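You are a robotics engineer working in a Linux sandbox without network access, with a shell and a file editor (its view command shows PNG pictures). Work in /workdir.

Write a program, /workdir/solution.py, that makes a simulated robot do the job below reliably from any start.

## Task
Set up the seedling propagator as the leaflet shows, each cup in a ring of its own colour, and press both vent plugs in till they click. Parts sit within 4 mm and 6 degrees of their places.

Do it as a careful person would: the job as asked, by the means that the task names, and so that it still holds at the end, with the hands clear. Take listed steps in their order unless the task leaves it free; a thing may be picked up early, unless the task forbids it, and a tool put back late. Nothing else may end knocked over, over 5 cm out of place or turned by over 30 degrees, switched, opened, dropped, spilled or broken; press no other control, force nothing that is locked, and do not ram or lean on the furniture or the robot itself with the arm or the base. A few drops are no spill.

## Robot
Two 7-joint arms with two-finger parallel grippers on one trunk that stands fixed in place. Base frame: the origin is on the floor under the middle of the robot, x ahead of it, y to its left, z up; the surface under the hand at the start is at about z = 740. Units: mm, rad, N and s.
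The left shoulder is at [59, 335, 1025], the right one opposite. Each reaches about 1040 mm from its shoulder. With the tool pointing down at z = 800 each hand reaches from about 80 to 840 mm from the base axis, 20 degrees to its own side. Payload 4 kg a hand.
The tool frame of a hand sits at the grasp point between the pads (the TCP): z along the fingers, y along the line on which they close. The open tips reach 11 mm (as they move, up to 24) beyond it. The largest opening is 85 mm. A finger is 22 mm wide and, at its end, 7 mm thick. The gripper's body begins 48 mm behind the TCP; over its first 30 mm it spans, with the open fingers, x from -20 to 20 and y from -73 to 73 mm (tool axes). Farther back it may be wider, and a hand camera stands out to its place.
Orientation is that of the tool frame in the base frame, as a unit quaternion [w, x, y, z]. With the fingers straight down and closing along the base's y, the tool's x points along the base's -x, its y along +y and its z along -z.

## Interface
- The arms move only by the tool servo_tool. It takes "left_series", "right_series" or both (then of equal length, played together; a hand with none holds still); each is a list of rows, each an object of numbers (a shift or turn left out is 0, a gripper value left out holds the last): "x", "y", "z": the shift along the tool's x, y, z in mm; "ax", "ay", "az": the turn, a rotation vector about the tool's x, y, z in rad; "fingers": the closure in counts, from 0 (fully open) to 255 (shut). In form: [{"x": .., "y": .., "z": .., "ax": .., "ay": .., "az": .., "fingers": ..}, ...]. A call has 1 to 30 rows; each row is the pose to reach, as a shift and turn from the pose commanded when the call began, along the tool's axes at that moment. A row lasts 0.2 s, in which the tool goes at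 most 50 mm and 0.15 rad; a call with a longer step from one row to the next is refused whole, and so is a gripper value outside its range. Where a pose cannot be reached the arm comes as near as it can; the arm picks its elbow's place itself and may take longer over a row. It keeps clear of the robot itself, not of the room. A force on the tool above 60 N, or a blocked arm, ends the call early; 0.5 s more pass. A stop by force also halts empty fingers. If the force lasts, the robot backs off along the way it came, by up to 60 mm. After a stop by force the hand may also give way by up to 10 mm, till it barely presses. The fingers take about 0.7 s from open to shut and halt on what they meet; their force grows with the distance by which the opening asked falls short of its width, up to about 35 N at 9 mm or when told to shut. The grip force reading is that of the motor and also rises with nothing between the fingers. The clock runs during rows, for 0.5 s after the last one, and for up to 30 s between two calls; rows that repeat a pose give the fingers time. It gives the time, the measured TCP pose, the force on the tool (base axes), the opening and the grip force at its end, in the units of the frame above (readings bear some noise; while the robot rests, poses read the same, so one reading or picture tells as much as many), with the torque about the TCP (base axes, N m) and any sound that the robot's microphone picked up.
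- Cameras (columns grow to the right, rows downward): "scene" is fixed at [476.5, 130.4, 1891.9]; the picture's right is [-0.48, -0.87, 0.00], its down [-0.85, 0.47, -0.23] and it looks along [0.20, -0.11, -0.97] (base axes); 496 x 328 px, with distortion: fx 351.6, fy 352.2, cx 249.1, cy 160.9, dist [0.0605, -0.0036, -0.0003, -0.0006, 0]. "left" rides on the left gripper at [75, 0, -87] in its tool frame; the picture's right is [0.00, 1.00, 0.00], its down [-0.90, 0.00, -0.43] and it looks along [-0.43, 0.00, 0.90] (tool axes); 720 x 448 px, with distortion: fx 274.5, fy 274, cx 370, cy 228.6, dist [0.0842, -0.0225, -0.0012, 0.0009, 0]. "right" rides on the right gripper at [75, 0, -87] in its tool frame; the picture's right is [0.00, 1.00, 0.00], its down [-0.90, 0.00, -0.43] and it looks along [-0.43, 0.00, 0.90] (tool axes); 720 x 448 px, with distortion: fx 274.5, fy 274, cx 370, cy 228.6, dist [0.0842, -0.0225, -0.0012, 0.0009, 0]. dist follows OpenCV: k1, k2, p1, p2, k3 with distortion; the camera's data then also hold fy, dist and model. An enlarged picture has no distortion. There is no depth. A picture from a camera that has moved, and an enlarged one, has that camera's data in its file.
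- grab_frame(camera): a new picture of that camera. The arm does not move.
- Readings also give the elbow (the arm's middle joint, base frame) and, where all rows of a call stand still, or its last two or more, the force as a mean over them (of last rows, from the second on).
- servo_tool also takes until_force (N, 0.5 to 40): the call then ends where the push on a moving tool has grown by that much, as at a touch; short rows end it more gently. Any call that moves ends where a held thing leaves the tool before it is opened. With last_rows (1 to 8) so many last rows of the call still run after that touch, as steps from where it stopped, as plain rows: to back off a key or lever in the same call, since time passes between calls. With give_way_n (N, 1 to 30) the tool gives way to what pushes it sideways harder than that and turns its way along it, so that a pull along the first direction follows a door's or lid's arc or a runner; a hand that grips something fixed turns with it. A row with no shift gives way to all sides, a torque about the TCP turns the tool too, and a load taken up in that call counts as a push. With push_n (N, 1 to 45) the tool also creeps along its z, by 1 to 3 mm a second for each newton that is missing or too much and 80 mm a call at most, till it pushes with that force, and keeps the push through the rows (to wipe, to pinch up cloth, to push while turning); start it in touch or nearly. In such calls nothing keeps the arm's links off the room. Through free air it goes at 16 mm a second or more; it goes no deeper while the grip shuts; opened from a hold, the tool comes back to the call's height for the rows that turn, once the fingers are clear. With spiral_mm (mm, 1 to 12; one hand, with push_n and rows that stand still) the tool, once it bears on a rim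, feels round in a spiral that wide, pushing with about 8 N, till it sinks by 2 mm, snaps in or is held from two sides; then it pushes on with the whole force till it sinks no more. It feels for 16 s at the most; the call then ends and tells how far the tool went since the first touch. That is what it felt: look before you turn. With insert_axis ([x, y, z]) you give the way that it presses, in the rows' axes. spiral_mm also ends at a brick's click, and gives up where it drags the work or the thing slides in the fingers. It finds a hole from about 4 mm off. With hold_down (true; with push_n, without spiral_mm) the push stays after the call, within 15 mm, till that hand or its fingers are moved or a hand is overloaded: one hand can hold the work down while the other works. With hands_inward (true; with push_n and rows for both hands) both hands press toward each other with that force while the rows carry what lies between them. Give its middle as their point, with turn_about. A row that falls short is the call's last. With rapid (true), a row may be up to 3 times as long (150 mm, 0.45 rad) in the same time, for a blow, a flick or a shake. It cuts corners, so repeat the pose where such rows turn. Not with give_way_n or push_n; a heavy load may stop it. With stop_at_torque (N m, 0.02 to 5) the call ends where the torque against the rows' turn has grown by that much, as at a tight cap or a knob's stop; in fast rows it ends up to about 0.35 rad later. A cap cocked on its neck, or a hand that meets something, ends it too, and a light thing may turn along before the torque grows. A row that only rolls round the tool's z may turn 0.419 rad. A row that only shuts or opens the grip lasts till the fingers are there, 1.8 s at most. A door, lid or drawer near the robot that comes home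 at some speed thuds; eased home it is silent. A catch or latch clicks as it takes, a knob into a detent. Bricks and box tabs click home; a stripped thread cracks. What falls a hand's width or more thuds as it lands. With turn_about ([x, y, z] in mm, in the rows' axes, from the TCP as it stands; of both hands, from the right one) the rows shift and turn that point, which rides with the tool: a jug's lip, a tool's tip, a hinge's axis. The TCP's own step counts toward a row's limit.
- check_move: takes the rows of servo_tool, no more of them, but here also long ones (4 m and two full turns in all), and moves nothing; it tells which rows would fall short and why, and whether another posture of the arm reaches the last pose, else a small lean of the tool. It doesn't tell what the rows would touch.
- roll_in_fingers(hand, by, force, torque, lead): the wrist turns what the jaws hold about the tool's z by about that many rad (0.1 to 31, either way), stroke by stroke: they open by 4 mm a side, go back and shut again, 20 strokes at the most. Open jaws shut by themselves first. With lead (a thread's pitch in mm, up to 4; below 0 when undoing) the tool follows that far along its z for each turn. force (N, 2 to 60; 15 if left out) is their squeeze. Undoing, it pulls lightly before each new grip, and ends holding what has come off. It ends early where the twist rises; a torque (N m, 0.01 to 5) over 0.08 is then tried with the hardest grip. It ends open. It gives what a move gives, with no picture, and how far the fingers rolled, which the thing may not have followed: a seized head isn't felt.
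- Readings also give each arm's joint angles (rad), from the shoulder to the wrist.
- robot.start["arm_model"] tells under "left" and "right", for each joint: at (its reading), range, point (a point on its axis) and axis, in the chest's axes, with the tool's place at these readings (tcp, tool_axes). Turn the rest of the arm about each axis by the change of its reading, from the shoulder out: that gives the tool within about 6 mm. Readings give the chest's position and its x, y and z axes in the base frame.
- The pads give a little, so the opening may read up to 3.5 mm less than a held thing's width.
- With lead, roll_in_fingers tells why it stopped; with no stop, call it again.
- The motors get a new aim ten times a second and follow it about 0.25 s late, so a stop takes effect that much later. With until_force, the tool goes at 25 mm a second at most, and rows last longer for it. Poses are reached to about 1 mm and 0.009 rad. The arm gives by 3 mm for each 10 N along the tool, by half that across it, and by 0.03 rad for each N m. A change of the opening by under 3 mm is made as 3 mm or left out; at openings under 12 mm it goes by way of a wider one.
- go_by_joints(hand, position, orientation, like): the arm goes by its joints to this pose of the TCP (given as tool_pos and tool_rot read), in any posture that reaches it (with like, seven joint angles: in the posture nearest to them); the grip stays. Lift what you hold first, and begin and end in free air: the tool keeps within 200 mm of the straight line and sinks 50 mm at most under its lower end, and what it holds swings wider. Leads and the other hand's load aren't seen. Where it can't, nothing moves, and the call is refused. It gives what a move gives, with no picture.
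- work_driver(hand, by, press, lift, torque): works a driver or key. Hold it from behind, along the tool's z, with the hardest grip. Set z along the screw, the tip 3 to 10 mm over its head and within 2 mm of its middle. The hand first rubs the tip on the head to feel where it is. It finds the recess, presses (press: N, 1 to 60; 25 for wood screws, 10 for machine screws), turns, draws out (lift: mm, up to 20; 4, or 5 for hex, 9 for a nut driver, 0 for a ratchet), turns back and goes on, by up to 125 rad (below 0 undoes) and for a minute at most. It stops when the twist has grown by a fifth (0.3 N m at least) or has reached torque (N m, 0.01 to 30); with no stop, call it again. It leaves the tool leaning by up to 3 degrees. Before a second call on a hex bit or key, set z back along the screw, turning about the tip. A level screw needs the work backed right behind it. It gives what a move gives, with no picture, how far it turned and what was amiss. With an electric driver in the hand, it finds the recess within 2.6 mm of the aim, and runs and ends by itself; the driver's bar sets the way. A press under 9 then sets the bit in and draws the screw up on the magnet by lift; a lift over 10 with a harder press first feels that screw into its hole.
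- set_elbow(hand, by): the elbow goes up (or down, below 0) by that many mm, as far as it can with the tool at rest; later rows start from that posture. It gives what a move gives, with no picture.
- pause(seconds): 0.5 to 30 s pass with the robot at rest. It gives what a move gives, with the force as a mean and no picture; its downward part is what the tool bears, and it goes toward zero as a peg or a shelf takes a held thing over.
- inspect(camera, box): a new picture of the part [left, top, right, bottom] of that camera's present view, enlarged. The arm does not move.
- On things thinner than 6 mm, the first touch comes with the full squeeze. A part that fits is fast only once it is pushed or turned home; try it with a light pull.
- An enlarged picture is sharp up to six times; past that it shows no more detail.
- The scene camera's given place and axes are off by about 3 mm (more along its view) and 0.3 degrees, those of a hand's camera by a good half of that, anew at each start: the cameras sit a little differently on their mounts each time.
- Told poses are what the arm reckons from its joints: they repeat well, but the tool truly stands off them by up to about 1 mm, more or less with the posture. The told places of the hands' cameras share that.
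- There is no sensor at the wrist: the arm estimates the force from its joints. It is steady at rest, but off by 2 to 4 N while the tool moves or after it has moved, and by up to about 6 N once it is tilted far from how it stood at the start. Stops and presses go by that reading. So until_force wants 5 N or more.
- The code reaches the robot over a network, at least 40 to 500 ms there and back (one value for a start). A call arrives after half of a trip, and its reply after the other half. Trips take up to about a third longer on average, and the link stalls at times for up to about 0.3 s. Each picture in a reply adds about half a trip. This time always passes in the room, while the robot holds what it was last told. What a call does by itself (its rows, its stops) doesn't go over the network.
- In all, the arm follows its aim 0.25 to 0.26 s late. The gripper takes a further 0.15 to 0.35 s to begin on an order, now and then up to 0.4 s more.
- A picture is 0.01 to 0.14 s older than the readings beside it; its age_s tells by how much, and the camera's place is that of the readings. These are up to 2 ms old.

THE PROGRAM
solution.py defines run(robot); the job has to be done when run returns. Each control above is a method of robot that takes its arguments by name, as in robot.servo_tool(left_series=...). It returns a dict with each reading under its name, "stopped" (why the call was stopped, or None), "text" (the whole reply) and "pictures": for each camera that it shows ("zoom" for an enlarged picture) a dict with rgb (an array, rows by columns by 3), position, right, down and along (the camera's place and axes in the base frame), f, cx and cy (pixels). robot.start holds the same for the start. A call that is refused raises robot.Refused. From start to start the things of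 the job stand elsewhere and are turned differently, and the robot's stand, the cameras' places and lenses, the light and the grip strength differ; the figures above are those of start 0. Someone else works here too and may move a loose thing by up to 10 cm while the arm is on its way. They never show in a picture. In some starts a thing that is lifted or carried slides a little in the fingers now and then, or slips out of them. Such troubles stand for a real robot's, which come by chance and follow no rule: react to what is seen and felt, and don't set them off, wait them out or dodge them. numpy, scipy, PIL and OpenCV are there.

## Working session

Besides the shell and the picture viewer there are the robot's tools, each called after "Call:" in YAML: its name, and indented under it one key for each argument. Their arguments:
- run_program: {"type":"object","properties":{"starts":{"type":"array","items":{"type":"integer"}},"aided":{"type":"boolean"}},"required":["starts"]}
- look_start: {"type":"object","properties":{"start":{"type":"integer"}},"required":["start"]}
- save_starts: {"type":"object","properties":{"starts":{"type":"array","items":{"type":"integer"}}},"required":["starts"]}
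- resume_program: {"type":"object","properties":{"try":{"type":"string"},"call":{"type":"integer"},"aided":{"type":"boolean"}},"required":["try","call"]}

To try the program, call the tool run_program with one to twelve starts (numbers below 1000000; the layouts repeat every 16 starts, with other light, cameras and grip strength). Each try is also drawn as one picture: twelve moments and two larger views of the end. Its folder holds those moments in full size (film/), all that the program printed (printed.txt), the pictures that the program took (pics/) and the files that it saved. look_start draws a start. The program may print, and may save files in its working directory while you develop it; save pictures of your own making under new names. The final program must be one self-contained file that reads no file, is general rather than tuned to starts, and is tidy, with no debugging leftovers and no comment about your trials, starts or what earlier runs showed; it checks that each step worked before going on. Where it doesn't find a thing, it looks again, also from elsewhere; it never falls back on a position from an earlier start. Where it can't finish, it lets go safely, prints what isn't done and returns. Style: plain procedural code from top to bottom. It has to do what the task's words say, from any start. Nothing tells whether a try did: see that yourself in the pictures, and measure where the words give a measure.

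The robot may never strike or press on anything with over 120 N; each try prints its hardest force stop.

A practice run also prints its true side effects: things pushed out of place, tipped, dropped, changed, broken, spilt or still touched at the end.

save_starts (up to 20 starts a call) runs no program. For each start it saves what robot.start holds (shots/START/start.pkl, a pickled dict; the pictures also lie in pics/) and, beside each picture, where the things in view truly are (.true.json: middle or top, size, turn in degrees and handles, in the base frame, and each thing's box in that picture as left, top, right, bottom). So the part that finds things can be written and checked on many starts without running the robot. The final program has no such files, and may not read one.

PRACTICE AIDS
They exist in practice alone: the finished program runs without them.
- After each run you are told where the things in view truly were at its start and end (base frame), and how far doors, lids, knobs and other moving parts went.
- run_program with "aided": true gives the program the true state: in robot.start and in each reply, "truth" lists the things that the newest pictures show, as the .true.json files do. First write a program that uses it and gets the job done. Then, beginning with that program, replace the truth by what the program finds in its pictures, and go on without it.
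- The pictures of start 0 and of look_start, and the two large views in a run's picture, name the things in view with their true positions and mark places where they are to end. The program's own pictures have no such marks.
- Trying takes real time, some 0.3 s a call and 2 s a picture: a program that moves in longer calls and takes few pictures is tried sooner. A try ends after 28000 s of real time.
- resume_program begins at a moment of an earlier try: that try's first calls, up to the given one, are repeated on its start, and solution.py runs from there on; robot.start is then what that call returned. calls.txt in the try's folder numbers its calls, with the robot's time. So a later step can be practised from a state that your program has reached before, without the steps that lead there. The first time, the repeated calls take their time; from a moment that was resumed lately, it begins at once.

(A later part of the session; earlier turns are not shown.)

```bash
cd /workdir; cat src/a_head.py src/b_vision.py src/c_world.py
```

```text
"""Sets up the seedling propagator: legs, deck, cups, dome and vent plugs, in the leaflet's order.

A pose of a thing is [x, y, yaw in degrees, height of its underside above the table].
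That of a fallen part lies under the spot where it is gripped, with the yaw toward its top.
A station of a hand is [x, y, z, az, tilt]: its TCP, the heading of its camera side and its lean from the vertical.
"""
from contextlib import suppress
from functools import lru_cache
from itertools import islice, product

import cv2
import numpy as np
from scipy.spatial.transform import Rotation

TABLE = 740.0
SIDE = {'left': 1, 'right': -1}
WRIST = 309.5
FOREARM = 400.0
REACH = 718.0
PLAIN_POSTURE = [0.0, 0.3, 0.0, 1.8, 0.0, 0.4, 0.0]

SOCKETS = [(-99, 62.5), (99, 62.5), (-99, -62.5), (99, -62.5)]
RINGS = [(0, 42), (-66, 42), (66, 42), (0, -42), (-66, -42), (66, -42)]
VENTS = [(-75, 0), (75, 0)]

# The leaflet's steps: for each part its carrier, its places on that, and its height above the base's underside.
STEPS = {'leg': ('base', SOCKETS, 4), 'deck': ('base', [(0, 0)], 38), 'cup': ('deck', RINGS, 9),
         'dome': ('base', [(0, 0)], 18), 'plug': ('dome', VENTS, 125)}
# The heights at which a loose part may be inside the base: that of its place; a cup may also stand on the deck.
LEVELS = {**{part: (level,) for part, (_, _, level) in STEPS.items()}, 'cup': (9, 42)}
ROUND = ('leg', 'cup', 'plug')
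BIG = ('deck', 'dome')
FALLEN = {'fallen leg': 'leg', 'fallen cup': 'cup'}

# Things as upright blocks: middle (u, v), half sizes, rounding, top. The table's block is the wall at its right end.
SHAPES = {
    'table': [(705, 0, 100, 2000, 0, 2000)],
    'leaflet': [(0, v + 100, 210, 100, 0, 1.7 * (v + 20)) for v in range(0, 141, 20)],
    'base': [(0, 0, 130, 95, 0, 4), *[(u, v, 0, 0, 13, 11) for u, v in SOCKETS],
             *[(0, side * (95 - half), 130, half, 0, top) for side in (-1, 1) for half, top in ((1.5, 30), (5, 18))],
             *[(side * (130 - half), 0, half, 95, 0, top) for side in (-1, 1) for half, top in ((1.5, 30), (5, 18))]],
    'deck': [(0, 0, 110, 75, 0, 4), (0, 0, 25, 3, 0, 32)],
    'dome': [(0, 0, 125, 90, 0, 105), (0, 0, 30, 6, 0, 131)],
    'leg': [(0, 0, 0, 0, 11, 33), (0, 0, 0, 0, 3, 45)],
    'cup': [(0, 0, 0, 0, 22.5, 50), (0, 0, 0, 0, 18, 85)],
    'plug': [(0, 0, 0, 0, 13, 19)],
    'fallen leg': [(0, 0, 24, 11, 0, 28)],
    'fallen cup': [(0, 0, 44, 22.5, 0, 52)],
}

S = {}


class Mishap(Exception):
    """A step didn't work."""


# ---------------------------------------------------------------- geometry

def unit(az):
    return np.array([np.cos(np.radians(az)), np.sin(np.radians(az)), 0.0])


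def up(h):
    return np.array([0.0, 0.0, h])


def wrap(angle, period=360.0):
    return (angle + period / 2) % period - period / 2


def apart(a, b):
    return float(np.hypot(a[0] - b[0], a[1] - b[1]))


def place(pose, uv=(0, 0), h=0.0):
    """The points at uv in a thing's own axes, h above its underside."""
    return np.r_[pose[:2], TABLE + pose[3] + h] + np.asarray(uv, float) @ [unit(pose[2]), unit(pose[2] + 90)]


def within(pose, points, half_u, half_v):
    """Whether all the points lie in a rectangle round a pose."""
    uv = (points[..., :2] - pose[:2]) @ np.c_[unit(pose[2]), unit(pose[2] + 90)][:2]
    return bool((np.abs(uv) <= (half_u, half_v)).all())


def circle(radius, n, centre=(0, 0)):
    a = np.linspace(0, 2 * np.pi, n, endpoint=False)
    return np.c_[np.cos(a), np.sin(a)] * radius + centre


def patch(us, vs):
    return np.array([(u, v) for u in us for v in vs], float)


def frame(half_u, half_v, gap=8.0, corner=0.0):
    """Points along a rectangle's sides."""
    us = np.linspace(corner - half_u, half_u - corner, int(2 * half_u / gap) + 1)
    vs = np.linspace(corner - half_v, half_v - corner, int(2 * half_v / gap) + 1)
    return np.vstack([patch(us, (-half_v, half_v)), patch((-half_u, half_u), vs)])


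@lru_cache(maxsize=None)
def underside(kind):
    _, _, half_u, half_v, radius, _ = SHAPES[kind][0]
    return circle(radius, 8) if radius else patch(np.linspace(-half_u, half_u, 11), np.linspace(-half_v, half_v, 9))


def height(kind):
    return SHAPES[kind][-1][5]


def axes(station):
    (ca, ct), (sa, st) = np.cos(np.radians(station[3:])), np.sin(np.radians(station[3:]))
    return np.array([[ca * ct, sa, ca * st], [sa * ct, -ca, sa * st], [st, 0, -ct]])


def holding(pose, az, tilt, middle):
    """The station at which a point of the tool frame is at a pose."""
    station = np.array([0.0, 0.0, 0.0, az, tilt])
    station[:3] = place(pose) - axes(station) @ middle
    return station


def shifted(station, rise=0.0, back=0.0):
    return station + np.r_[up(rise) - back * unit(station[3]), 0, 0]


def wrist(station):
    return station[:3] - WRIST * axes(station)[:, 2]


def arm(hand, station):
    """The line from the shoulder to the wrist."""
    return wrist(station) - (59, 335 * SIDE[hand], 1025)


def tip(width):
    """How far the fingertips reach beyond the TCP at an opening."""
    return np.sqrt(57.5 ** 2 - (width / 2 - 5.7) ** 2) - 33.0


def finger_points(width):
    """The outline of the finger on the tool's +y side."""
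    sections = ((0, 11, 7), (9, 11, 9), (18, 11, 13), (28, 13, 18), (38, 14, 24), (50, 19, 32), (62, 20, 32))
    return np.array([(x, width / 2 + y, tip(width) - back) for back, half, thick in sections
                     for x in (-half, 0, half) for y in np.linspace(0, thick, 2 if thick < 15 else 3)])


@lru_cache(maxsize=None)
def tool_points(width):
    """The outline of fingers, gripper body, wrist and camera in the tool frame."""
    finger = finger_points(width)
    body = [(x, y, z) for z in (-55, -68) for x in (-20, 20) for y in np.linspace(-1, 1, 11) * max(width / 2 + 31, 58)]
    neck = [(x * (40 if z > -130 else 48), y * (64 if z > -90 else 48), z)
            for z in range(-78, -311, -16) for x, y in circle(1, 20)]
    camera = [(x, y, z) for x in (55, 75, 100) for y in (-22, 0, 22) for z in (-80, -125)]
    return np.vstack([finger, finger * [1, -1, 1], body, neck, camera])


def gaps(points, solid):
    """How far points stay from each of the blocks."""
    c, s = np.cos(np.radians(solid[:, 2])), np.sin(np.radians(solid[:, 2]))
    dx, dy = points[:, :1] - solid[:, 0], points[:, 1:2] - solid[:, 1]
    du = np.maximum(np.abs(dx * c + dy * s) - solid[:, 3], 0)
    dv = np.maximum(np.abs(dy * c - dx * s) - solid[:, 4], 0)
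    side = np.maximum(np.sqrt(du * du + dv * dv) - solid[:, 5], 0)
    return np.sqrt((side ** 2 + np.maximum(points[:, 2:] - solid[:, 6], 0) ** 2).min(0))

# ---------------------------------------------------------------- seeing

RED, GREEN, BLUE = np.eye(3)
ANY = np.zeros(3)


def round_edge(radius, top, low, rises, centre=(0, 0)):
    """A circular edge; a radius below 0 is a hole. The colour `rises` grows on leaving the material."""
    out = circle(1, int(np.clip(3 * abs(radius), 12, 48)))
    return [(*(centre + abs(radius) * n), *(np.sign(radius) * n), top, low, *rises) for n in out]


def straight_edges(half_u, half_v, top, low, rises, gap, corner):
    return [(u, v, np.trunc(u / half_u), np.trunc(v / half_v), top, low, *rises)
            for u, v in frame(half_u, half_v, gap, corner)]


def vent_edges(centre):
    return round_edge(13.5, 110.5, 105, RED, centre) + round_edge(-8.2, 109.5, 105, RED, centre)


# Edges for exact fits: place, outward normal, height of the wall's top and foot, colour step.
EDGES = {kind: np.array(rows, float) for kind, rows in {
    'base': straight_edges(130, 95, 29.5, 0.5, RED, 4, 10),
    'deck': [row for uv in RINGS for row in round_edge(27.7, 6, 4.5, -RED, uv) + round_edge(-23, 6, 4.5, -RED, uv)],
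    'dome': vent_edges(VENTS[0]) + vent_edges(VENTS[1]) + straight_edges(30, 6, 130, 105, RED, 2, 3),
    'vent': vent_edges((0, 0)),
    'plug': round_edge(7, 19, 19, -BLUE) + round_edge(13, 16.5, 5, BLUE),
    'cup': round_edge(-20.3, 47.5, 44, -RED) + round_edge(22.5, 47.5, 33, ANY),
    'leg': round_edge(11, 5.5, 0.5, 4 * (GREEN - BLUE)) + round_edge(7.4, 33, 6, ANY) + 3 * round_edge(2.3, 45, 45, -GREEN),
    'socket': round_edge(-10.9, 11, 5, 2 * GREEN) + round_edge(12.9, 11, 6, 4 * RED),
}.items()}


def flanks(profile, scale, margin=0.0):
    """Points on both sides of a lying part's axis, from its radius at places along it."""
    return np.array([(u, side * (scale * radius + margin)) for u, radius in profile for side in (-1, 1)])


CUP_PROFILE = [(-37, 15), (-31, 16), (-25, 17), (-19, 18), (-13, 19.5), (-4, 22.5), (2, 22.5)]
LEG_PROFILE = [(-22, 11), (-20, 11), (-12, 7.4), (-5, 7.4), (1, 7.4), (6, 7.4), (15, 2.5), (18, 2.5)]

# Patterns for searching: colour class, whether it is wanted there, height, places.
PATTERNS = {
    'table': [('lit', True, 0, frame(588, 338, 12)), ('lit', False, 0, frame(612, 362, 12))],
    'base': [('green', True, 27, frame(127, 92)), ('green', False, 15, frame(146, 111))],
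    'deck': [('dark', True, 4, np.vstack([frame(105, 72.5, 8, 20), patch((-95, -80, -65, -50, 50, 65, 80, 95), (-8, 8))])),
             ('dark', False, 5, np.vstack([circle(25.3, 16, uv) for uv in RINGS]))],
    'dome': [('green', True, 109, np.vstack([circle(11, 12, uv) for uv in VENTS])),
             ('green', True, 126, patch(range(-25, 26, 5), (-2.5, 0, 2.5))),
             ('green', False, 108, np.vstack([circle(r, 12, uv) for uv in VENTS for r in (3, 21)]))],
    'leaflet': [('paper', True, 8, patch(range(-205, 206, 10), (5,))), ('table', True, 0, patch(range(-205, 206, 10), (-10,))),
                ('green', True, 150, patch([u + du for u in range(-142, 159, 100) for du in (-15, 0, 15)], (88,))),
                ('green', False, 150, patch(range(-100, 101, 100), (88,))), ('green', False, 122, patch(range(-205, 206, 10), (72,)))],
    'cup': [('plant', True, 45, np.vstack([circle(r, 16) for r in (6, 12, 17)])), ('plant', False, 46, circle(25, 32))],
    'plug': [('orange', True, 18, circle(10.3, 16)), ('orange', False, 19, circle(2.5, 4)), ('orange', False, 12, circle(21, 16))],
    'leg': [('metal', True, 4, circle(8.5, 16)), ('metal', True, 25, circle(3.5, 6)),
            ('ground', True, 2, np.vstack([circle(r, 24) for r in (15, 21)]))],
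    'fallen cup': [('pot', True, 20, np.vstack([flanks(CUP_PROFILE, scale) for scale in (0.3, 0.83)])),
                   ('pot', False, 20, np.vstack([flanks(CUP_PROFILE, 1, 4.5), patch((-47, 13), (-12, -4, 4, 12))])),
                   ('plant', True, 28, patch(range(10, 26, 3), (-2.5, 0, 2.5)))],
    'fallen leg': [('metal', True, 9, np.vstack([flanks(LEG_PROFILE, scale) for scale in (0.2, 0.75)])),
                   ('ground', True, 8, np.vstack([flanks(LEG_PROFILE, 1, 4), patch((-30,), (-7, 0, 7)), [(27, 0)]]))],
}
CLEAR_MATCH = 0.2
BURNT = 245
CELL = 2.5
GRID_X, GRID_Y = np.arange(400, 1300, CELL), np.arange(-850, 850, CELL)


def ramp(value, zero, one):
    return np.clip((value - zero) / (one - zero), 0, 1)


def pixels(pic, points):
    """Where points of the base frame fall in a picture; those out of its view fall far outside."""
    ray = (points - pic['position']) @ np.c_[pic['right'], pic['down'], pic['along']]
    depth = np.maximum(ray[..., 2], 1.0)
    x, y = ray[..., 0] / depth, ray[..., 1] / depth
    k1, k2, p1, p2, k3 = pic.get('dist', np.zeros(5))
    r2 = np.minimum(x * x + y * y, 2.5)
    gain = 1 + r2 * (k1 + r2 * (k2 + r2 * k3))
    x, y = x * gain + 2 * p1 * x * y + p2 * (r2 + 2 * x * x), y * gain + p1 * (r2 + 2 * y * y) + 2 * p2 * x * y
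    uv = np.stack([pic['cx'] + pic['f'] * x, pic['cy'] + pic.get('fy', pic['f']) * y], -1)
    return np.clip(uv, -2000, 3000).astype(np.float32)


def sample(image, uv):
    return cv2.remap(image, uv, None, cv2.INTER_LINEAR)


def log_colours(rgb):
    """Red and blue against green, and brightness, as logarithms."""
    r, g, b = np.log(cv2.GaussianBlur(rgb.astype(np.float32), (0, 0), 0.8) + 6).transpose(2, 0, 1)
    return np.dstack([r - g, b - g, g])


def table_tint(pics):
    """The commonest pale colour in front of the robot is the table's; it serves as each camera's white balance."""
    points = np.stack(np.meshgrid(np.arange(560, 1000, 4), np.arange(-500, 500, 4), [TABLE]), -1)[:, :, 0]
    seen = np.vstack([sample(log_colours(pic['rgb']), pixels(pic, points)).reshape(-1, 3) for pic in pics])
    seen = seen[(seen[:, 2] > 0) & (seen[:, 0] + seen[:, 2] < np.log(BURNT + 6)) & (seen[:, 0] > -0.15)]
    seen = seen[seen[:, 2] > np.percentile(seen[:, 2], 35), :2]
    tint = np.median(seen, 0)
    for radius in (0.1, 0.06, 0.04, 0.03, 0.03):
        tint = np.median(seen[np.linalg.norm(seen - tint, axis=1) < radius], 0)
    return tint


def restored(rgb, tint):
    """Where green or red is burnt out, takes it to be at least as strong against the next channel as in the table."""
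    r, g, b = rgb.astype(np.float32).transpose(2, 0, 1)
    g = np.where(g > BURNT, np.maximum(g, b * np.exp(-tint[1])), g)
    r = np.where(r > BURNT, np.maximum(r, g * np.exp(tint[0])), r)
    return np.dstack([r, g, b]).astype(np.float32)


def hide(pic, points):
    """Leaves what lies behind a solid with these corners out of account."""
    cv2.fillConvexPoly(pic['free'], cv2.convexHull(pixels(pic, points).round().astype(np.int32)), 0)


def develop(pic, p, R, width, tint):
    """Adds to a hand camera's picture what the fingers leave free, its levelled colours and its colour classes."""
    pic['free'] = np.pad(np.ones(np.subtract(pic['rgb'].shape[:2], 2), np.float32), 1)
    finger = finger_points(width)
    finger = (finger - [0, width / 2, 0]) * [1, 0.7, 1] + [0, width / 2, 0]
    knuckle = np.vstack([finger[finger[:, 2] < tip(width) - 30], [(x, y, -58) for x in (-20, 20) for y in (8, 60)]])
    body = np.array([(x, y, z) for x in (-20, 20) for y in (-60, 60) for z in (-48, -60)])
    for part in (finger[finger[:, 2] > tip(width) - 40], knuckle, body):
        for mirror in ([1, 1, 1], [1, -1, 1]):
            hide(pic, p + part * mirror @ R.T)
    rgb = restored(pic['rgb'], tint)
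    a, b, light = (log_colours(rgb) - np.r_[tint, 0].astype(np.float32)).transpose(2, 0, 1)
    plain = ramp(np.hypot(a, b), 0.07, 0.03)
    level = np.percentile(light[(plain > 0.5) | (light > np.percentile(light, 99))], 65)
    light = light - level
    green = ramp(a, -0.08, -0.25) * ramp(b - 0.6 * a, -0.3, -0.1)
    table = plain * ramp(light, -1.0, -0.7)
    grey = ramp(b, 0.015, 0.06) * ramp(abs(a + 0.04), 0.14, 0.08) * ramp(light, -1.1, -0.8)
    pic.update(
        free=cv2.erode(pic['free'], np.ones((5, 5))), green=green, table=table, ground=np.maximum(table, green),
        paper=np.maximum(grey, rgb[..., 2] > BURNT),
        levelled=cv2.GaussianBlur(rgb, (0, 0), 0.7) / np.exp(level + np.r_[tint[0], 0, tint[1]]).astype(np.float32),
        lit=table * ramp(light, -0.48, -0.29),
        metal=grey * ramp(light, 0.2, 0.08),
        dark=ramp(light, -0.45, -0.8) * ramp(np.hypot(a, b - 0.05), 0.35, 0.2),
        pot=np.maximum(np.maximum(grey, ramp(a, 0.08, 0.2)), ramp(b, -0.45, -0.7) * ramp(a, -0.1, 0.0)),
        plant=ramp(0.6 * np.minimum(a, 0) - b, 0.1, 0.26) * ramp(a, 0.11, 0.05),
        orange=np.maximum(ramp(a, 0.12, 0.3), (rgb[..., 0] > BURNT) * ramp(b, -0.1, -0.2)) * ramp(-b - 0.25 * a, 0.0, 0.06))
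    return pic


def plan_view(pics, colour, h, xs, ys):
    """A colour class as seen from above on the level at a height: its weighted sum over the pictures, and the weight."""
    points = np.stack(np.meshgrid(xs, ys, [TABLE + h], indexing='ij'), -1)[:, :, 0]
    total, weight = np.zeros((2, len(xs), len(ys)), np.float32)
    for pic in pics:
        uv, ray = pixels(pic, points), points - pic['position']
        steep = ray[..., 2] ** 2 / (ray ** 2).sum(-1)
        w = sample(pic['free'], uv) * steep * (steep > 0.2)
        total += w * sample(pic[colour], uv)
        weight += w
    return total / np.maximum(weight, 1e-3) * (weight > 0), (weight > 0).astype(np.float32)


def find(pics, kind, level=0.0, near=None, span=30.0, yaws=(0,), most=1):
    """The best matches of a thing's pattern as (score, pose), anywhere or within a span of a place."""
    size = max(np.linalg.norm(layer[3], axis=1).max() for layer in PATTERNS[kind])
    xs, ys = GRID_X, GRID_Y
    if near is not None:
        xs, ys = (c + CELL * np.arange(-int((span + size) / CELL) - 2, int((span + size) / CELL) + 3) for c in near[:2])
    views = [plan_view(pics, colour, level + h, xs, ys) for colour, _, h, _ in PATTERNS[kind]]
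    best, best_yaw = np.zeros((2, len(xs), len(ys)), np.float32)
    for yaw in yaws:
        score = np.ones_like(best)
        for (_, wanted, _, places), (shown, seen) in zip(PATTERNS[kind], views):
            cells = np.round(places @ np.array([unit(yaw)[:2], unit(yaw + 90)[:2]]) / CELL).astype(int)
            half = np.abs(cells).max()
            kernel = np.zeros((2 * half + 1,) * 2, np.float32)
            np.add.at(kernel, tuple((cells + half).T), 1 / len(cells))
            hits, visible = (cv2.filter2D(m, -1, kernel, borderType=cv2.BORDER_CONSTANT) for m in (shown, seen))
            score *= np.clip((hits if wanted else visible - hits) / np.maximum(visible, 0.6), 0, 1)
        best_yaw[score > best] = yaw
        best = np.maximum(best, score)
    if near is not None:
        best *= np.hypot(xs[:, None] - near[0], ys - near[1]) <= span
    matches = []
    for _ in range(most):
        i, j = np.unravel_index(best.argmax(), best.shape)
        matches.append((float(best[i, j]), np.array([xs[i], ys[j], best_yaw[i, j], level])))
        best *= np.hypot(xs[:, None] - xs[i], ys - ys[j]) > 1.3 * size
    return matches


def edge_match(pic, kind, poses, blur):
    """For each pose, how clearly the picture shows the thing's edges there (0 to 1)."""
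    edges = EDGES[kind]
    turn = np.exp(1j * np.radians(poses[:, 2:3]))
    at = poses[:, :1] + 1j * poses[:, 1:2] + turn * (edges[:, 0] + 1j * edges[:, 1])
    out = turn * (edges[:, 2] + 1j * edges[:, 3])
    eye = pic['position']
    wall_seen = ((eye[0] + 1j * eye[1] - at) * out.conj()).real > 0
    z = TABLE + poses[:, 3:] + np.where(wall_seen, edges[:, 5], edges[:, 4])
    gap = max(1.3 * (eye[2] - z.mean()) / pic['f'], blur)
    inner, outer = (pixels(pic, np.dstack([q.real, q.imag, z])) for q in (at - gap * out, at + gap * out))
    step = sample(pic['levelled'], outer) - sample(pic['levelled'], inner)
    step = np.where(edges[:, 6:].any(1), np.maximum((step * edges[:, 6:]).sum(-1), 0), np.abs(step).mean(-1))
    visible = sample(pic['free'], inner) * sample(pic['free'], outer)
    return (step / (step + 0.15) * visible).sum(1) / max(visible.sum(1).max(), 0.25 * len(edges))


def fit(pic, kind, pose, span=4.0):
    """Refines a pose by the thing's edges; gives the match and the pose. Big things get some play in height, too."""
    size = np.abs(EDGES[kind][:, :2]).max()
    turns = np.degrees(1 / size) if size > 50 else 0.0
    best = pose
    for step, n in ((span / 6, 6), (0.6, 2), (0.4, 1), (0.4, 1), (0.2, 1), (0.2, 1), (0.1, 1), (0.1, 1)):
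        k = np.arange(-n, n + 1) * step
        tries = best + np.stack(np.meshgrid(k, k, k[::1 + (n > 2)] * turns if turns else [0.0],
                                            k * 2 if turns and n < 6 else [0.0]), -1).reshape(-1, 4)
        match = edge_match(pic, kind, tries, 0.7 * step) * (1 - 0.001 * (tries[:, 3] - pose[3]) ** 2)
        best = tries[match.argmax()]
    return float(match.max()), best


def best_fit(pic, kind, poses, span):
    return max((fit(pic, kind, pose, span) for pose in poses), key=lambda result: result[0])


def share(pics, colour, points):
    """How much of a colour class the pictures show at the points; NaN if these are mostly hidden."""
    uvs = [pixels(pic, points[None]) for pic in pics]
    seen = sum(sample(pic['free'], uv).sum() for pic, uv in zip(pics, uvs))
    shown = sum((sample(pic[colour], uv) * sample(pic['free'], uv)).sum() for pic, uv in zip(pics, uvs))
    return shown / seen if seen > 0.6 * len(points) else np.nan


def shows(pics, kind, pose):
    """False if the pictures clearly show no such thing at a pose."""
    colour, _, h, places = PATTERNS[kind][0]
    return not share(pics, colour, place(pose, places, h)) < 0.15


def colour_at(pics, pose, radius, h, centre=(0, 0)):
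    """The colour of a cup's rim or of a ring; None if it is hidden."""
    uvs = [pixels(pic, place(pose, circle(radius, 24, centre), h)[None]) for pic in pics]
    seen = np.vstack([sample(pic['levelled'], uv)[sample(pic['free'], uv) > 0.5] for pic, uv in zip(pics, uvs)])
    if len(seen) < 4:
        return None
    r, g, b = np.log(seen + 0.03).T
    return 'yellow' if np.median(b - g) < -0.26 else 'red' if np.median(r - g) > 0.04 else 'white'


def own_colour(pics, kind, pose):
    return colour_at(pics, pose, 21.7, 46.5) if kind == 'cup' else None


# ---------------------------------------------------------------- what stands where

def things(*kinds):
    return [thing for thing in S['things'] if thing['kind'] in kinds]


def the(kind):
    return things(kind)[0]


def fitted(kind):
    return [thing for thing in things(kind) if thing['slot'] is not None]


def open_slots(kind):
    taken = [thing['slot'] for thing in fitted(kind)]
    return [slot for slot in range(len(STEPS[kind][1])) if slot not in taken]


def slot_pose(kind, slot):
    _, places, level = STEPS[kind]
    base = the('base')['pose']
    return np.r_[place(base, places[slot])[:2], base[2], level]


def slot_colour(kind, slot):
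    return S['rings'][slot] if kind == 'cup' else None


def set_base(pose):
    """Notes where the base is, and with it all that has been fitted."""
    base = the('base')
    base['pose'] = np.r_[pose[:2], base['pose'][2] + wrap(pose[2] - base['pose'][2], 180), 0]
    for thing in S['things']:
        if thing['slot'] is not None:
            thing['pose'] = slot_pose(thing['kind'], thing['slot'])


def on_table(points):
    return within(the('table')['pose'], points, 595, 345)


def blocks_of(some):
    """Things as blocks: x, y, yaw, half sizes, rounding and top of each."""
    rows = [(*place(thing['pose'], (u, v))[:2], thing['pose'][2], *size, TABLE + thing['pose'][3] + top)
            for thing in some for u, v, *size, top in SHAPES[thing['kind']]]
    return np.array(rows, float).reshape(-1, 7)


def blocks(but=None):
    """All that a hand has to keep off."""
    return blocks_of(thing for thing in S['things'] if thing is not but)


def sightings(pics, part, near=None, span=None, but=None):
    """Parts of a kind, upright or fallen, that the pictures show where nothing else is known to be; the clearest first."""
    base, matches = the('base')['pose'], []
    levels = (0, *LEVELS[part]) if near is None or within(base, near, 150, 115) else (0,)
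    for kind, level in product([part] + [kind for kind in FALLEN if FALLEN[kind] == part], levels):
        yaws = (0,) if kind in ROUND else range(-180, 0, 3) if kind in BIG else range(0, 360, 6 if but else 15)
        where = (base, 150) if level and near is None else (near, span)
        matches += [(score, kind, pose) for score, pose in find(pics, kind, level, *where, yaws, most=12)
                    if score > 0.3 and within(base, pose, 130, 95) == (level > 0)]
    # One picture hardly tells how high a part stands, so the height that it is known to have counts in its favour.
    matches.sort(key=lambda match: -match[0] - 0.2 * (but is not None and match[2][3] == but['pose'][3]))
    found = []
    for score, kind, pose in matches:
        core = place(pose, 0.6 * underside(kind), 0.6 * height(kind))
        if on_table(pose) and gaps(core, np.vstack([blocks(but), blocks_of(found)])).min() > 0:
            found.append(dict(kind=kind, pose=pose, colour=own_colour(pics, kind, pose), slot=None, score=score))
    return found


def missing(pics, thing):
    """Whether a fitted part ought to be in plain view, and isn't there."""
    covers = [cover['kind'] for cover in things(*BIG) if cover['pose'][3] > 0]
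    exposed = 'plug' if 'dome' in covers else 'cup' if 'deck' in covers else 'leg'
    return thing['kind'] == exposed and thing['slot'] is not None and not shows(pics, exposed, thing['pose'])


def upset(pic, thing):
    """Whether a picture has a good view of a leg or cup, and doesn't show it upright in its place."""
    kind, pose = thing['kind'], thing['pose']
    if np.isnan(share([pic], 'free', place(pose, underside(kind), height(kind) / 2))):
        return False
    return find([pic], kind, pose[3], pose, 5)[0][0] < 0.5 if kind == 'cup' else fit(pic, kind, pose, 3.0)[0] < 0.45


def list_loose(pics, parts):
    """Lists as many parts as are still needed; sightings that a close look didn't bear out come last."""
    for part in parts:
        if open_slots(part):
            seen = sorted(sightings(pics, part), key=lambda thing: thing['score'] < 0.7 and any(
                apart(thing['pose'], spot) < 35 for spot in S['empty']))
            S['things'] += seen[:len(open_slots(part))]


def take_stock(pics):
    """Lists anew all that isn't fitted yet."""
    for kind in ('table', 'leaflet', 'base'):
        yaws = range(-180, 0, 3) if kind == 'base' else range(-130, -49, 2)
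        poses = [pose for score, pose in find(pics, kind, yaws=yaws, most=10)
                 if score > 0.3 and (kind == 'table' or on_table(place(pose, (0, 150 if kind == 'leaflet' else 0))))]
        if not things(kind):
            if not poses:
                raise Mishap('the %s was not found' % kind)
            S['things'].append(dict(kind=kind, pose=poses[0], slot=None))
        elif poses and kind == 'base':
            set_base(poses[0])
        elif poses:
            the(kind)['pose'] = poses[0]
    S['things'] = things('table', 'leaflet', 'base') + [thing for part in STEPS for thing in fitted(part)]
    list_loose(pics, BIG)
    S['things'] = [thing for thing in S['things'] if not missing(pics, thing)]
    for pic, dome in product(pics, things('dome')):
        if dome['pose'][3] == 0:
            # Its clear walls look much like metal.
            hide(pic, np.vstack([place(dome['pose'], frame(127, 92), h) for h in (0, 105)]))
    list_loose(pics, ROUND)


def stray_in(pic, near):
    """The kind of a part that the picture clearly shows where none is known to be."""
    for part in STEPS:
        for seen in sightings([pic], part, near, 200) if open_slots(part) else ():
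            if seen['score'] > 0.7 and all(apart(seen['pose'], thing['pose']) > 20 for thing in things(part)):
                return part
    return None


def locate(pic, kind, pose, span):
    """The exact pose of a thing that stands within a span of where it was; None if the picture doesn't show it."""
    yaws = (0,) if kind in ROUND else pose[2] + np.arange(-30, 31, 3)
    rough = find([pic], kind, pose[3], pose, span, yaws)[0][1]
    match, exact = best_fit(pic, kind, (pose, rough), 6.0)
    return np.r_[exact[:3], pose[3]] if match > CLEAR_MATCH else None


def lens_scale(pics):
    """By how much a camera's focal length is off: with the right one, its pictures agree on where the round parts are."""
    scales = np.arange(0.97, 1.03, 0.001)
    discord = 50 * abs(scales - 1)
    for thing in things(*ROUND):
        places = []
        for pic in pics:
            match, pose = fit(pic, thing['kind'], thing['pose'], 9.0)
            ray = place(pose, h=EDGES[thing['kind']][:, 4].mean()) - pic['position']
            rays = ray + np.outer(scales - 1, pic['along']) * (ray @ pic['along'])
            if match > 0.3:
                places.append(pic['position'] + rays * ray[2] / rays[:, 2:])
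        if places:
            discord += np.linalg.norm(places - np.mean(places, 0), axis=-1).sum(0)
    return scales[discord.argmin()]
```

```bash
cd /workdir; cat src/d_motion.py src/e_plan.py
```

```text
# ---------------------------------------------------------------- moving

def tool(hand):
    """The measured place and axes of a hand."""
    w, x, y, z = S['now'][hand + '_tool_rot']
    return np.array(S['now'][hand + '_tool_pos']), Rotation.from_quat([x, y, z, w]).as_matrix()


def stance(hand):
    """The measured station of a hand."""
    p, R = tool(hand)
    return np.r_[p, np.degrees(np.arctan2([R[0, 1], R[2, 0]], [-R[1, 1], -R[2, 2]]))]


def opening(hand):
    return S['now'][hand + '_gripper_width']


def closure(width):
    return int(round(np.interp(width, [0, 8.8, 18.3, 35.3, 52.3, 68.5, 85], [255, 230, 200, 150, 100, 50, 0])))


def servo(hand, rows, **options):
    """Plays rows; gives why they were stopped, if they were."""
    S['now'] = S['robot'].servo_tool(**{hand + '_series': rows}, **options)
    S['heard'] += str(S['now'].get('heard') or '')
    return S['now']['stopped']


def row(p, R, to_p, to_R):
    """The row that leads from one place and set of axes to another."""
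    step = np.r_[R.T @ (to_p - p), Rotation.from_matrix(R.T @ to_R).as_rotvec()]
    return dict(zip(('x', 'y', 'z', 'ax', 'ay', 'az'), step.tolist()))


def fingers(hand, width):
    servo(hand, [dict(fingers=closure(width))])


def sweep(a, b, step):
    """The stations from a to b. The wrist goes straight, which keeps it within reach."""
    def stations(n):
        line = np.linspace(a, b, n + 1)
        line[:, :2] += (np.linspace(wrist(a), wrist(b), n + 1) - [wrist(station) for station in line])[:, :2]
        return line
    pace = np.linalg.norm(np.diff(stations(8)[:, :3], axis=0), axis=1).max()
    return list(stations(int(max(8 * pace / step, np.linalg.norm(b[3:] - a[3:]) / 7)) + 1)[1:])


def course(start, stations, step):
    """The stations, a step apart at most, of a way through some."""
    path = [start]
    for station in stations:
        path += sweep(path[-1], station, step)
    return path[1:]


def move(hand, *stations, width=None, step=35.0, **options):
    """Takes a hand through the stations. Only a move that feels its way may end short of them."""
    path = course(stance(hand), stations, step) + ([] if options else [stations[-1]])
    grip = {} if width is None else dict(fingers=closure(width))
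    p, R = tool(hand)
    for first in range(0, len(path), 25):
        part = path[first:first + 25]
        stopped = servo(hand, [dict(row(p, R, station[:3], axes(station)), **grip) for station in part], **options)
        p, R = part[-1][:3], axes(part[-1])
        if options and stopped:
            return
        if stopped or np.linalg.norm(tool(hand)[0] - p) > 15:
            raise Mishap('the %s hand did not get through: %s' % (hand, stopped or 'it fell short'))


def settle(hand, station):
    """Takes a hand to a station as exactly as it goes."""
    for _ in range(3):
        miss = stance(hand) - station
        if np.hypot(*miss[:2]) < 0.6 and abs(miss[2]) < 3 and np.abs(miss[3:]).max() < 0.3:
            break
        move(hand, station, step=20)


def feel_down(hand, station, step, force):
    """Lowers a hand to a station, or till it touches; gives how far above the station it is then."""
    move(hand, station, step=step, until_force=force)
    return stance(hand)[2] - station[2]


def clearance(stations, points, solid):
    return min(gaps(station[:3] + points @ axes(station).T, solid).min(initial=99) for station in stations)


def route(hand, a, b, points, solid):
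    """A way from a to b for points of the tool frame, high enough to pass over any loose part: its clearance, its stations."""
    floor = TABLE + 105 - min((points @ axes(end).T)[:, 2].min() for end in (a, b))
    best = (-1.0, [])
    for rise, back in sorted(patch(range(0, 241, 30), (0, 70, 140, 210)), key=sum):
        via = [shifted(end, max(floor + rise - end[2], 0), d) for end, d in ((a, 0), (a, back), (b, back), (b, 0))]
        path = course(via[0], via[1:], 25)
        if all(270 < np.linalg.norm(arm(hand, station)) < REACH + 8 for station in via + path):
            gap = clearance(path[1:], points, solid)
            if gap > best[0] + 1:
                best = (gap, (via if back else via[::3]) + [b])
            if gap > 24:
                break
    return best


def hand_outline(hand):
    """Points of a hand and of its load, in the tool frame."""
    points = tool_points(round(opening(hand)) if S['load'] else 85)[::3]
    return np.vstack([points, S['load']['outline']]) if S['load'] else points


def elbow_room(hand):
    return gaps(np.array([S['now'][hand + '_elbow']]), blocks_of(things('table'))).min(initial=999)


def travel(hand, station):
    """Takes a hand to a station round all that is known; an empty one opens. Near the wall it minds its elbow."""
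    load = S['load']
    gap, stations = route(hand, stance(hand), station, hand_outline(hand), blocks(load and load['thing']))
    if gap < 5:
        raise Mishap('there is no free way for the %s hand' % hand)
    path = course(stance(hand), stations, 32)
    while path:
        count = int(np.clip((elbow_room(hand) - 70) / 42, 2, 24))
        move(hand, *path[:count], width=None if load else 85)
        path = path[count:]
        if elbow_room(hand) < 175:
            S['now'] = S['robot'].set_elbow(hand=hand, by=float(225 - elbow_room(hand)))


def parking(hand):
    return np.array([500.0, 390 * SIDE[hand], 1080, 0, 5])


def park(hand):
    unwind(hand)
    if np.linalg.norm(stance(hand) - parking(hand)) > 20:
        travel(hand, parking(hand))


def get_ready(hand):
    """Gets the other hand out of a hand's way."""
    park('left' if hand == 'right' else 'right')
    unwind(hand)


def unfold(hand):
    """Turns a hand's camera to the front, the way round that its last joint allows."""
    model = S['robot'].start['arm_model'][hand]
    way = float(np.sign(model['at'][6] * model['axis'][6][2]))
    servo(hand, [dict(az=0.14 * way), dict(az=0.28 * way)])
    spot = (480.0, 300 * SIDE[hand], 1020)
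    move(hand, np.r_[spot, 150 * way, 0], np.r_[spot, 0, 0], parking(hand), width=85)


def unwind(hand):
    """Brings an arm with an empty hand into its plain posture, high above the table, if its joints have wound up."""
    joints = S['now'][hand + '_joint angles']
    if (np.abs(joints[::2]) < (2.0, 2.0, 1.3, 1.6)).all() and joints[1] > 0 and elbow_room(hand) > 85:
        return
    station = np.array([640.0, 280 * SIDE[hand], 1090, 0, 50])
    with suppress(Mishap):
        travel(hand, station)
    if stance(hand)[2] > TABLE + 240:
        x, y, z, w = Rotation.from_matrix(axes(station)).as_quat().tolist()
        S['now'] = S['robot'].go_by_joints(hand=hand, position=station[:3].tolist(), orientation=[w, x, y, z], like=PLAIN_POSTURE)


def shoot(hand):
    pic = S['robot'].grab_frame(camera=hand)['pictures'][hand]
    scale = S['lens'].get(hand, 1.0)
    return dict(pic, f=pic['f'] * scale, fy=pic.get('fy', pic['f']) * scale), *tool(hand), opening(hand)


def look(hand):
    return develop(*shoot(hand), S['tint'][hand])


def survey():
    """Looks over the whole table with both hands, each time from other places."""
    dx, dy = circle(45, 5)[S['surveys'] % 5] if S['surveys'] else (0, 0)
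    S['surveys'] += 1
    pics = {}
    for hand, side in SIDE.items():
        get_ready(hand)
        shots = []
        for x, y, z, tilt in ((510, 350, 1020, 17), (740, 350, 1050, 47), (560, 60, 1020, 30)):
            travel(hand, np.array([x + dx, y * side - 40 + dy, z, 0, tilt]))
            shots.append(shoot(hand))
        S['tint'][hand] = table_tint([shot[0] for shot in shots])
        pics[hand] = [develop(*shot, S['tint'][hand]) for shot in shots]
    take_stock(pics['left'] + pics['right'])
    S['lens'] = S['lens'] or {hand: lens_scale(pics[hand]) for hand in SIDE}


# ---------------------------------------------------------------- planning

# How parts are held: their width there, how high and how far behind their middle the fingertips' lower edge is, the
# openings before and in the grip, the hand's headings from the part's yaw (any, if none) and its tilts, the best first.
# A fallen part is stood up on its foot by a change of the hand's tilt, the lean.
TILTS = (35, 40, 30, 45, 25, 50, 55, 60, 65)
LEG = dict(width=15, low=17, behind=4, wide=38, shut=0, tilts=TILTS)
CUP = dict(width=45, low=35.5, behind=3, wide=63, shut=41, tilts=TILTS)
PLUG = dict(width=26, low=6.5, behind=3, wide=46, shut=0, tilts=TILTS)
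DECK = dict(width=50, low=7.5, behind=2, wide=70, shut=0, tilts=TILTS, turns=(90, 270))
DOME = dict(width=60, low=108.5, behind=2, wide=80, shut=0, tilts=TILTS, turns=(90, 270))
GRIPS = {
    'leg': [LEG], 'cup': [CUP], 'plug': [PLUG], 'deck': [DECK], 'dome': [DOME],
    'fallen leg': [dict(LEG, low=2.5, behind=-3, wide=31, turns=(180,), tilts=(60, 65), lean=-97, foot=(-23.8, 11.6)),
                   dict(LEG, low=2.5, behind=-3, wide=31, turns=(0,), tilts=(-30, -35), lean=97, foot=(-23.8, 11.6))],
    'fallen cup': [dict(CUP, low=12, behind=-4, wide=66, turns=(180,), tilts=(55, 60, 50, 65, 45), lean=-77, foot=(-40.4, 14.1)),
                   dict(CUP, low=12, behind=-4, wide=66, turns=(0,), tilts=(-20, -25, -15, -30, -10), lean=77, foot=(-40.4, 14.1))],
}
# Grips that serve to put a part down elsewhere, turned the way that its own grip needs.
DETOUR_GRIPS = {
    'deck': [DECK, dict(DECK, width=6, behind=6, wide=26, turns=(0, 180))],
    'dome': [DOME, dict(DOME, width=12, behind=6, wide=32, turns=(0, 180))],
    'fallen leg': [dict(LEG, low=2.5, behind=behind, wide=31, turns=(turn,)) for turn, behind in ((0, 3), (180, -1))],
    'fallen cup': [dict(CUP, low=12, behind=behind, wide=66, turns=(turn,)) for turn, behind in ((0, 3), (180, 1))],
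}
# The shut fingertips on top of a part, to press it in or to roll it.
TOUCHES = {kind: dict(width=0, low=top, behind=0) for kind, top in (('plug', 19), ('fallen leg', 16), ('fallen cup', 45))}


def gripped(grip, tilt):
    """Where the middle of a gripped part's underside is in the tool frame."""
    edge = (np.copysign(11, -tilt), 0, tip(grip['width']))
    return edge + (grip['behind'], 0, -grip['low']) @ axes(np.array([0, 0, 0, 0, tilt]))


def foot(pose, grip):
    """The point of a gripped part that is set down on its goal."""
    u, h = grip.get('foot', (0, 0))
    return place(pose, (u, 0), h)


def effort(hand, station, width, solid):
    """How awkward a station is: turned far, near the end of the arm's reach, on the other side, or close to things.

    The elbow tends to line up behind the hand, so it needs room there.
    """
    line = arm(hand, station)
    near, far = np.linalg.norm(line), np.linalg.norm(line + up(110))
    turn = abs(wrap(station[3] - np.degrees(np.arctan2(line[1], line[0]))))
    across = max(-station[1] * SIDE[hand], 0)
    if far > REACH or near < 300 or turn > 125 or across > 290:
        return np.inf
    gap = gaps(station[:3] + tool_points(width) @ axes(station).T, solid)
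    room = gaps(wrist(station)[None] - FOREARM * axes(station)[:, 2], solid).min()
    crowded = (0.5 * np.maximum(12 - gap, 0) + 20 * np.maximum(2 - gap, 0)).sum() + max(160 - room, 0) / 25
    return turn / 30 * (1 + max(400 - near, 0) / 60) + max(far - 680, 0) / 15 + across / 200 + crowded


def easiest(hand, pose, turns, tilt, middle, width, solid):
    """The least effort with which a hand holds a part at a pose, and the station for it."""
    if turns:
        headings = wrap(pose[2] + np.array(turns))
    else:
        headings = np.degrees(np.arctan2(pose[1] - 335 * SIDE[hand], pose[0])) + np.arange(-90, 91, 10)
    stations = [holding(pose, az, tilt, middle) for az in headings]
    return min(((effort(hand, station, width, solid), station) for station in stations), key=lambda pair: pair[0])


def plans(kind, pose, goal, grips, solid):
    """The ways in which one hand takes a part from a pose to a goal, the easiest first. Those tried in vain count as harder."""
    found = []
    for hand, grip in product(SIDE, grips):
        for rank, tilt in enumerate(grip['tilts']):
            first, take = easiest(hand, pose, grip.get('turns'), tilt, gripped(grip, tilt), grip['wide'], solid)
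            if first < 60:
                second, put = easiest(hand, goal, None if 'lean' in grip else grip.get('turns'), tilt + grip.get('lean', 0),
                                      (foot(pose, grip) - take[:3]) @ axes(take), grip['width'] + 8, solid)
                tries = sum(np.abs(take - other).max() < 12 for other in S['tried'])
                found.append(dict(effort=first + second + 0.55 * rank + 2 * tries, hand=hand, grip=grip, take=take, put=put,
                                  goal=goal, outline=(place(pose, underside(kind)) - take[:3]) @ axes(take)))
    return sorted((plan for plan in found if plan['effort'] < 100), key=lambda plan: plan['effort'])


def passable(plan, solid):
    points = np.vstack([tool_points(plan['grip']['width'])[::3], plan['outline']])
    return route(plan['hand'], plan['take'], plan['put'], points, solid)[0] > 18


def free_spots(kind, near, yaws, solid):
    """Poses on the table with room for a part; those near a place and not turned far from the first yaw come first."""
    spots = [np.r_[place(the('table')['pose'], uv)[:2], yaw, 0]
             for uv in patch(range(-480, 481, 30), range(-270, 91, 30)) for yaw in yaws]
    spots.sort(key=lambda spot: apart(spot, near) / 100 + abs(spot[2] - yaws[0]) / 30)
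    return (spot for spot in spots if on_table(place(spot, underside(kind))) and gaps(place(spot, underside(kind)), solid).min() > 30)


def detour(kind, pose, goal, solid):
    """A plan to put a part down on a free spot from which a hand takes it to its goal, or stands it up, with ease."""
    yaws = (180 if kind in FALLEN else goal[2]) + np.array([0, 1, -1, 2, -2, 3, -3, 4, -4]) * (25 if kind in FALLEN else 15)
    pairs = ((first, second) for spot in islice(free_spots(kind, pose, yaws, solid), 1500)
             for first in plans(kind, pose, spot, DETOUR_GRIPS[kind], solid)[:1]
             for second in plans(kind, spot, spot if kind in FALLEN else goal, GRIPS[kind], solid)[:1] if second['effort'] < 7)
    pairs = sorted(islice(pairs, 100), key=lambda pair: pair[0]['effort'] + pair[1]['effort'])
    return next((first for first, second in pairs[:30] if passable(first, solid) and passable(second, solid)), None)


def rolling(kind, pose, solid):
    """A plan to roll a fallen part that lies too tight for a grip toward the side where it has more room."""
    ways = [side * unit(pose[2] + 90) for side in (-1, 1)]
    way = max(ways, key=lambda way: np.minimum(gaps(place(pose, underside(kind), 6) + 20 * way, solid), 20).sum())
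    options = [(*easiest(hand, pose, None, tilt, gripped(TOUCHES[kind], tilt), 0, solid), hand) for hand in SIDE for tilt in TILTS]
    cost, take, hand = min(options, key=lambda option: option[0])
    return dict(effort=cost + 25, hand=hand, take=take, goal=pose, way=way) if cost < 60 else None


def plan_for(thing, goal):
    """How to move a part next: to its goal (with none, upright onto a free spot) or, if it lies badly, to a better spot first."""
    kind, pose, solid = thing['kind'], thing['pose'], blocks(thing)
    goals = islice(free_spots(FALLEN.get(kind, kind), pose, (0,), solid), 0, 60, 6) if goal is None else [goal]
    options = sorted((plan for goal in goals for plan in plans(kind, pose, goal, GRIPS[kind], solid)), key=lambda plan: plan['effort'])
    askew = kind in BIG and pose[3] > 0
    plan = None if askew else next((plan for plan in options[:30] if passable(plan, solid)), None)
    if kind in DETOUR_GRIPS and (plan is None or plan['effort'] > 9):
        other = detour(kind, pose, goal, solid)
        if other and (plan is None or other['effort'] < plan['effort'] + 3):
            plan = other
    if kind in FALLEN and (plan is None or plan['effort'] > 25):
        return rolling(kind, pose, solid) or plan
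    return plan


def candidates(kind):
    """The loose parts of a kind with their slots, in the order in which to take them.

    Fallen ones and those in the base already go first; the others are paired with the slots from right to left.
    A deck that has to come out again is cleared of its cups first.
    """
    def slots_for(colour):
        return sorted((slot for slot in open_slots(kind) if slot_colour(kind, slot) == colour),
                      key=lambda slot: slot_pose(kind, slot)[1])
    parts = sorted((thing for thing in things(kind) if thing['slot'] is None), key=lambda thing: thing['pose'][1])
    if kind == 'deck' and any(deck['pose'][3] > 0 for deck in parts) and any(cup['pose'][3] > 0 for cup in things('cup')):
        return [(cup, None) for cup in things('cup') if cup['pose'][3] > 0]
    pairs = [(thing, None) for thing in things(*FALLEN) if FALLEN[thing['kind']] == kind]
    pairs += [(part, min(slots_for(part['colour']), key=lambda slot: apart(slot_pose(kind, slot), part['pose'])))
              for part in parts if part['pose'][3] > 2 and slots_for(part['colour'])]
    for slot in open_slots(kind):
        colour = slot_colour(kind, slot)
        fitting = [part for part in parts if part['colour'] == colour]
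        if fitting:
            pairs.append((fitting[min(slots_for(colour).index(slot), len(fitting) - 1)], slot))
    return pairs + [(part, open_slots(kind)[0]) for part in parts if not slots_for(part['colour'])]


def choose(kind):
    """The part to move next, its slot (None if it is only to be put down better) and the plan. Those hemmed in wait."""
    options = []
    for thing, slot in candidates(kind):
        goal = None if slot is None else slot_pose(kind, slot)
        plan = plan_for(thing, goal)
        if plan:
            options.append((thing, slot if plan['goal'] is goal else None, plan))
            if plan['effort'] < 15:
                break
    if not options:
        raise Mishap('no %s was found within reach' % kind)
    thing, slot, plan = min(options, key=lambda option: option[2]['effort'])
    S['tried'].append(plan['take'])
    return thing, slot, plan
```

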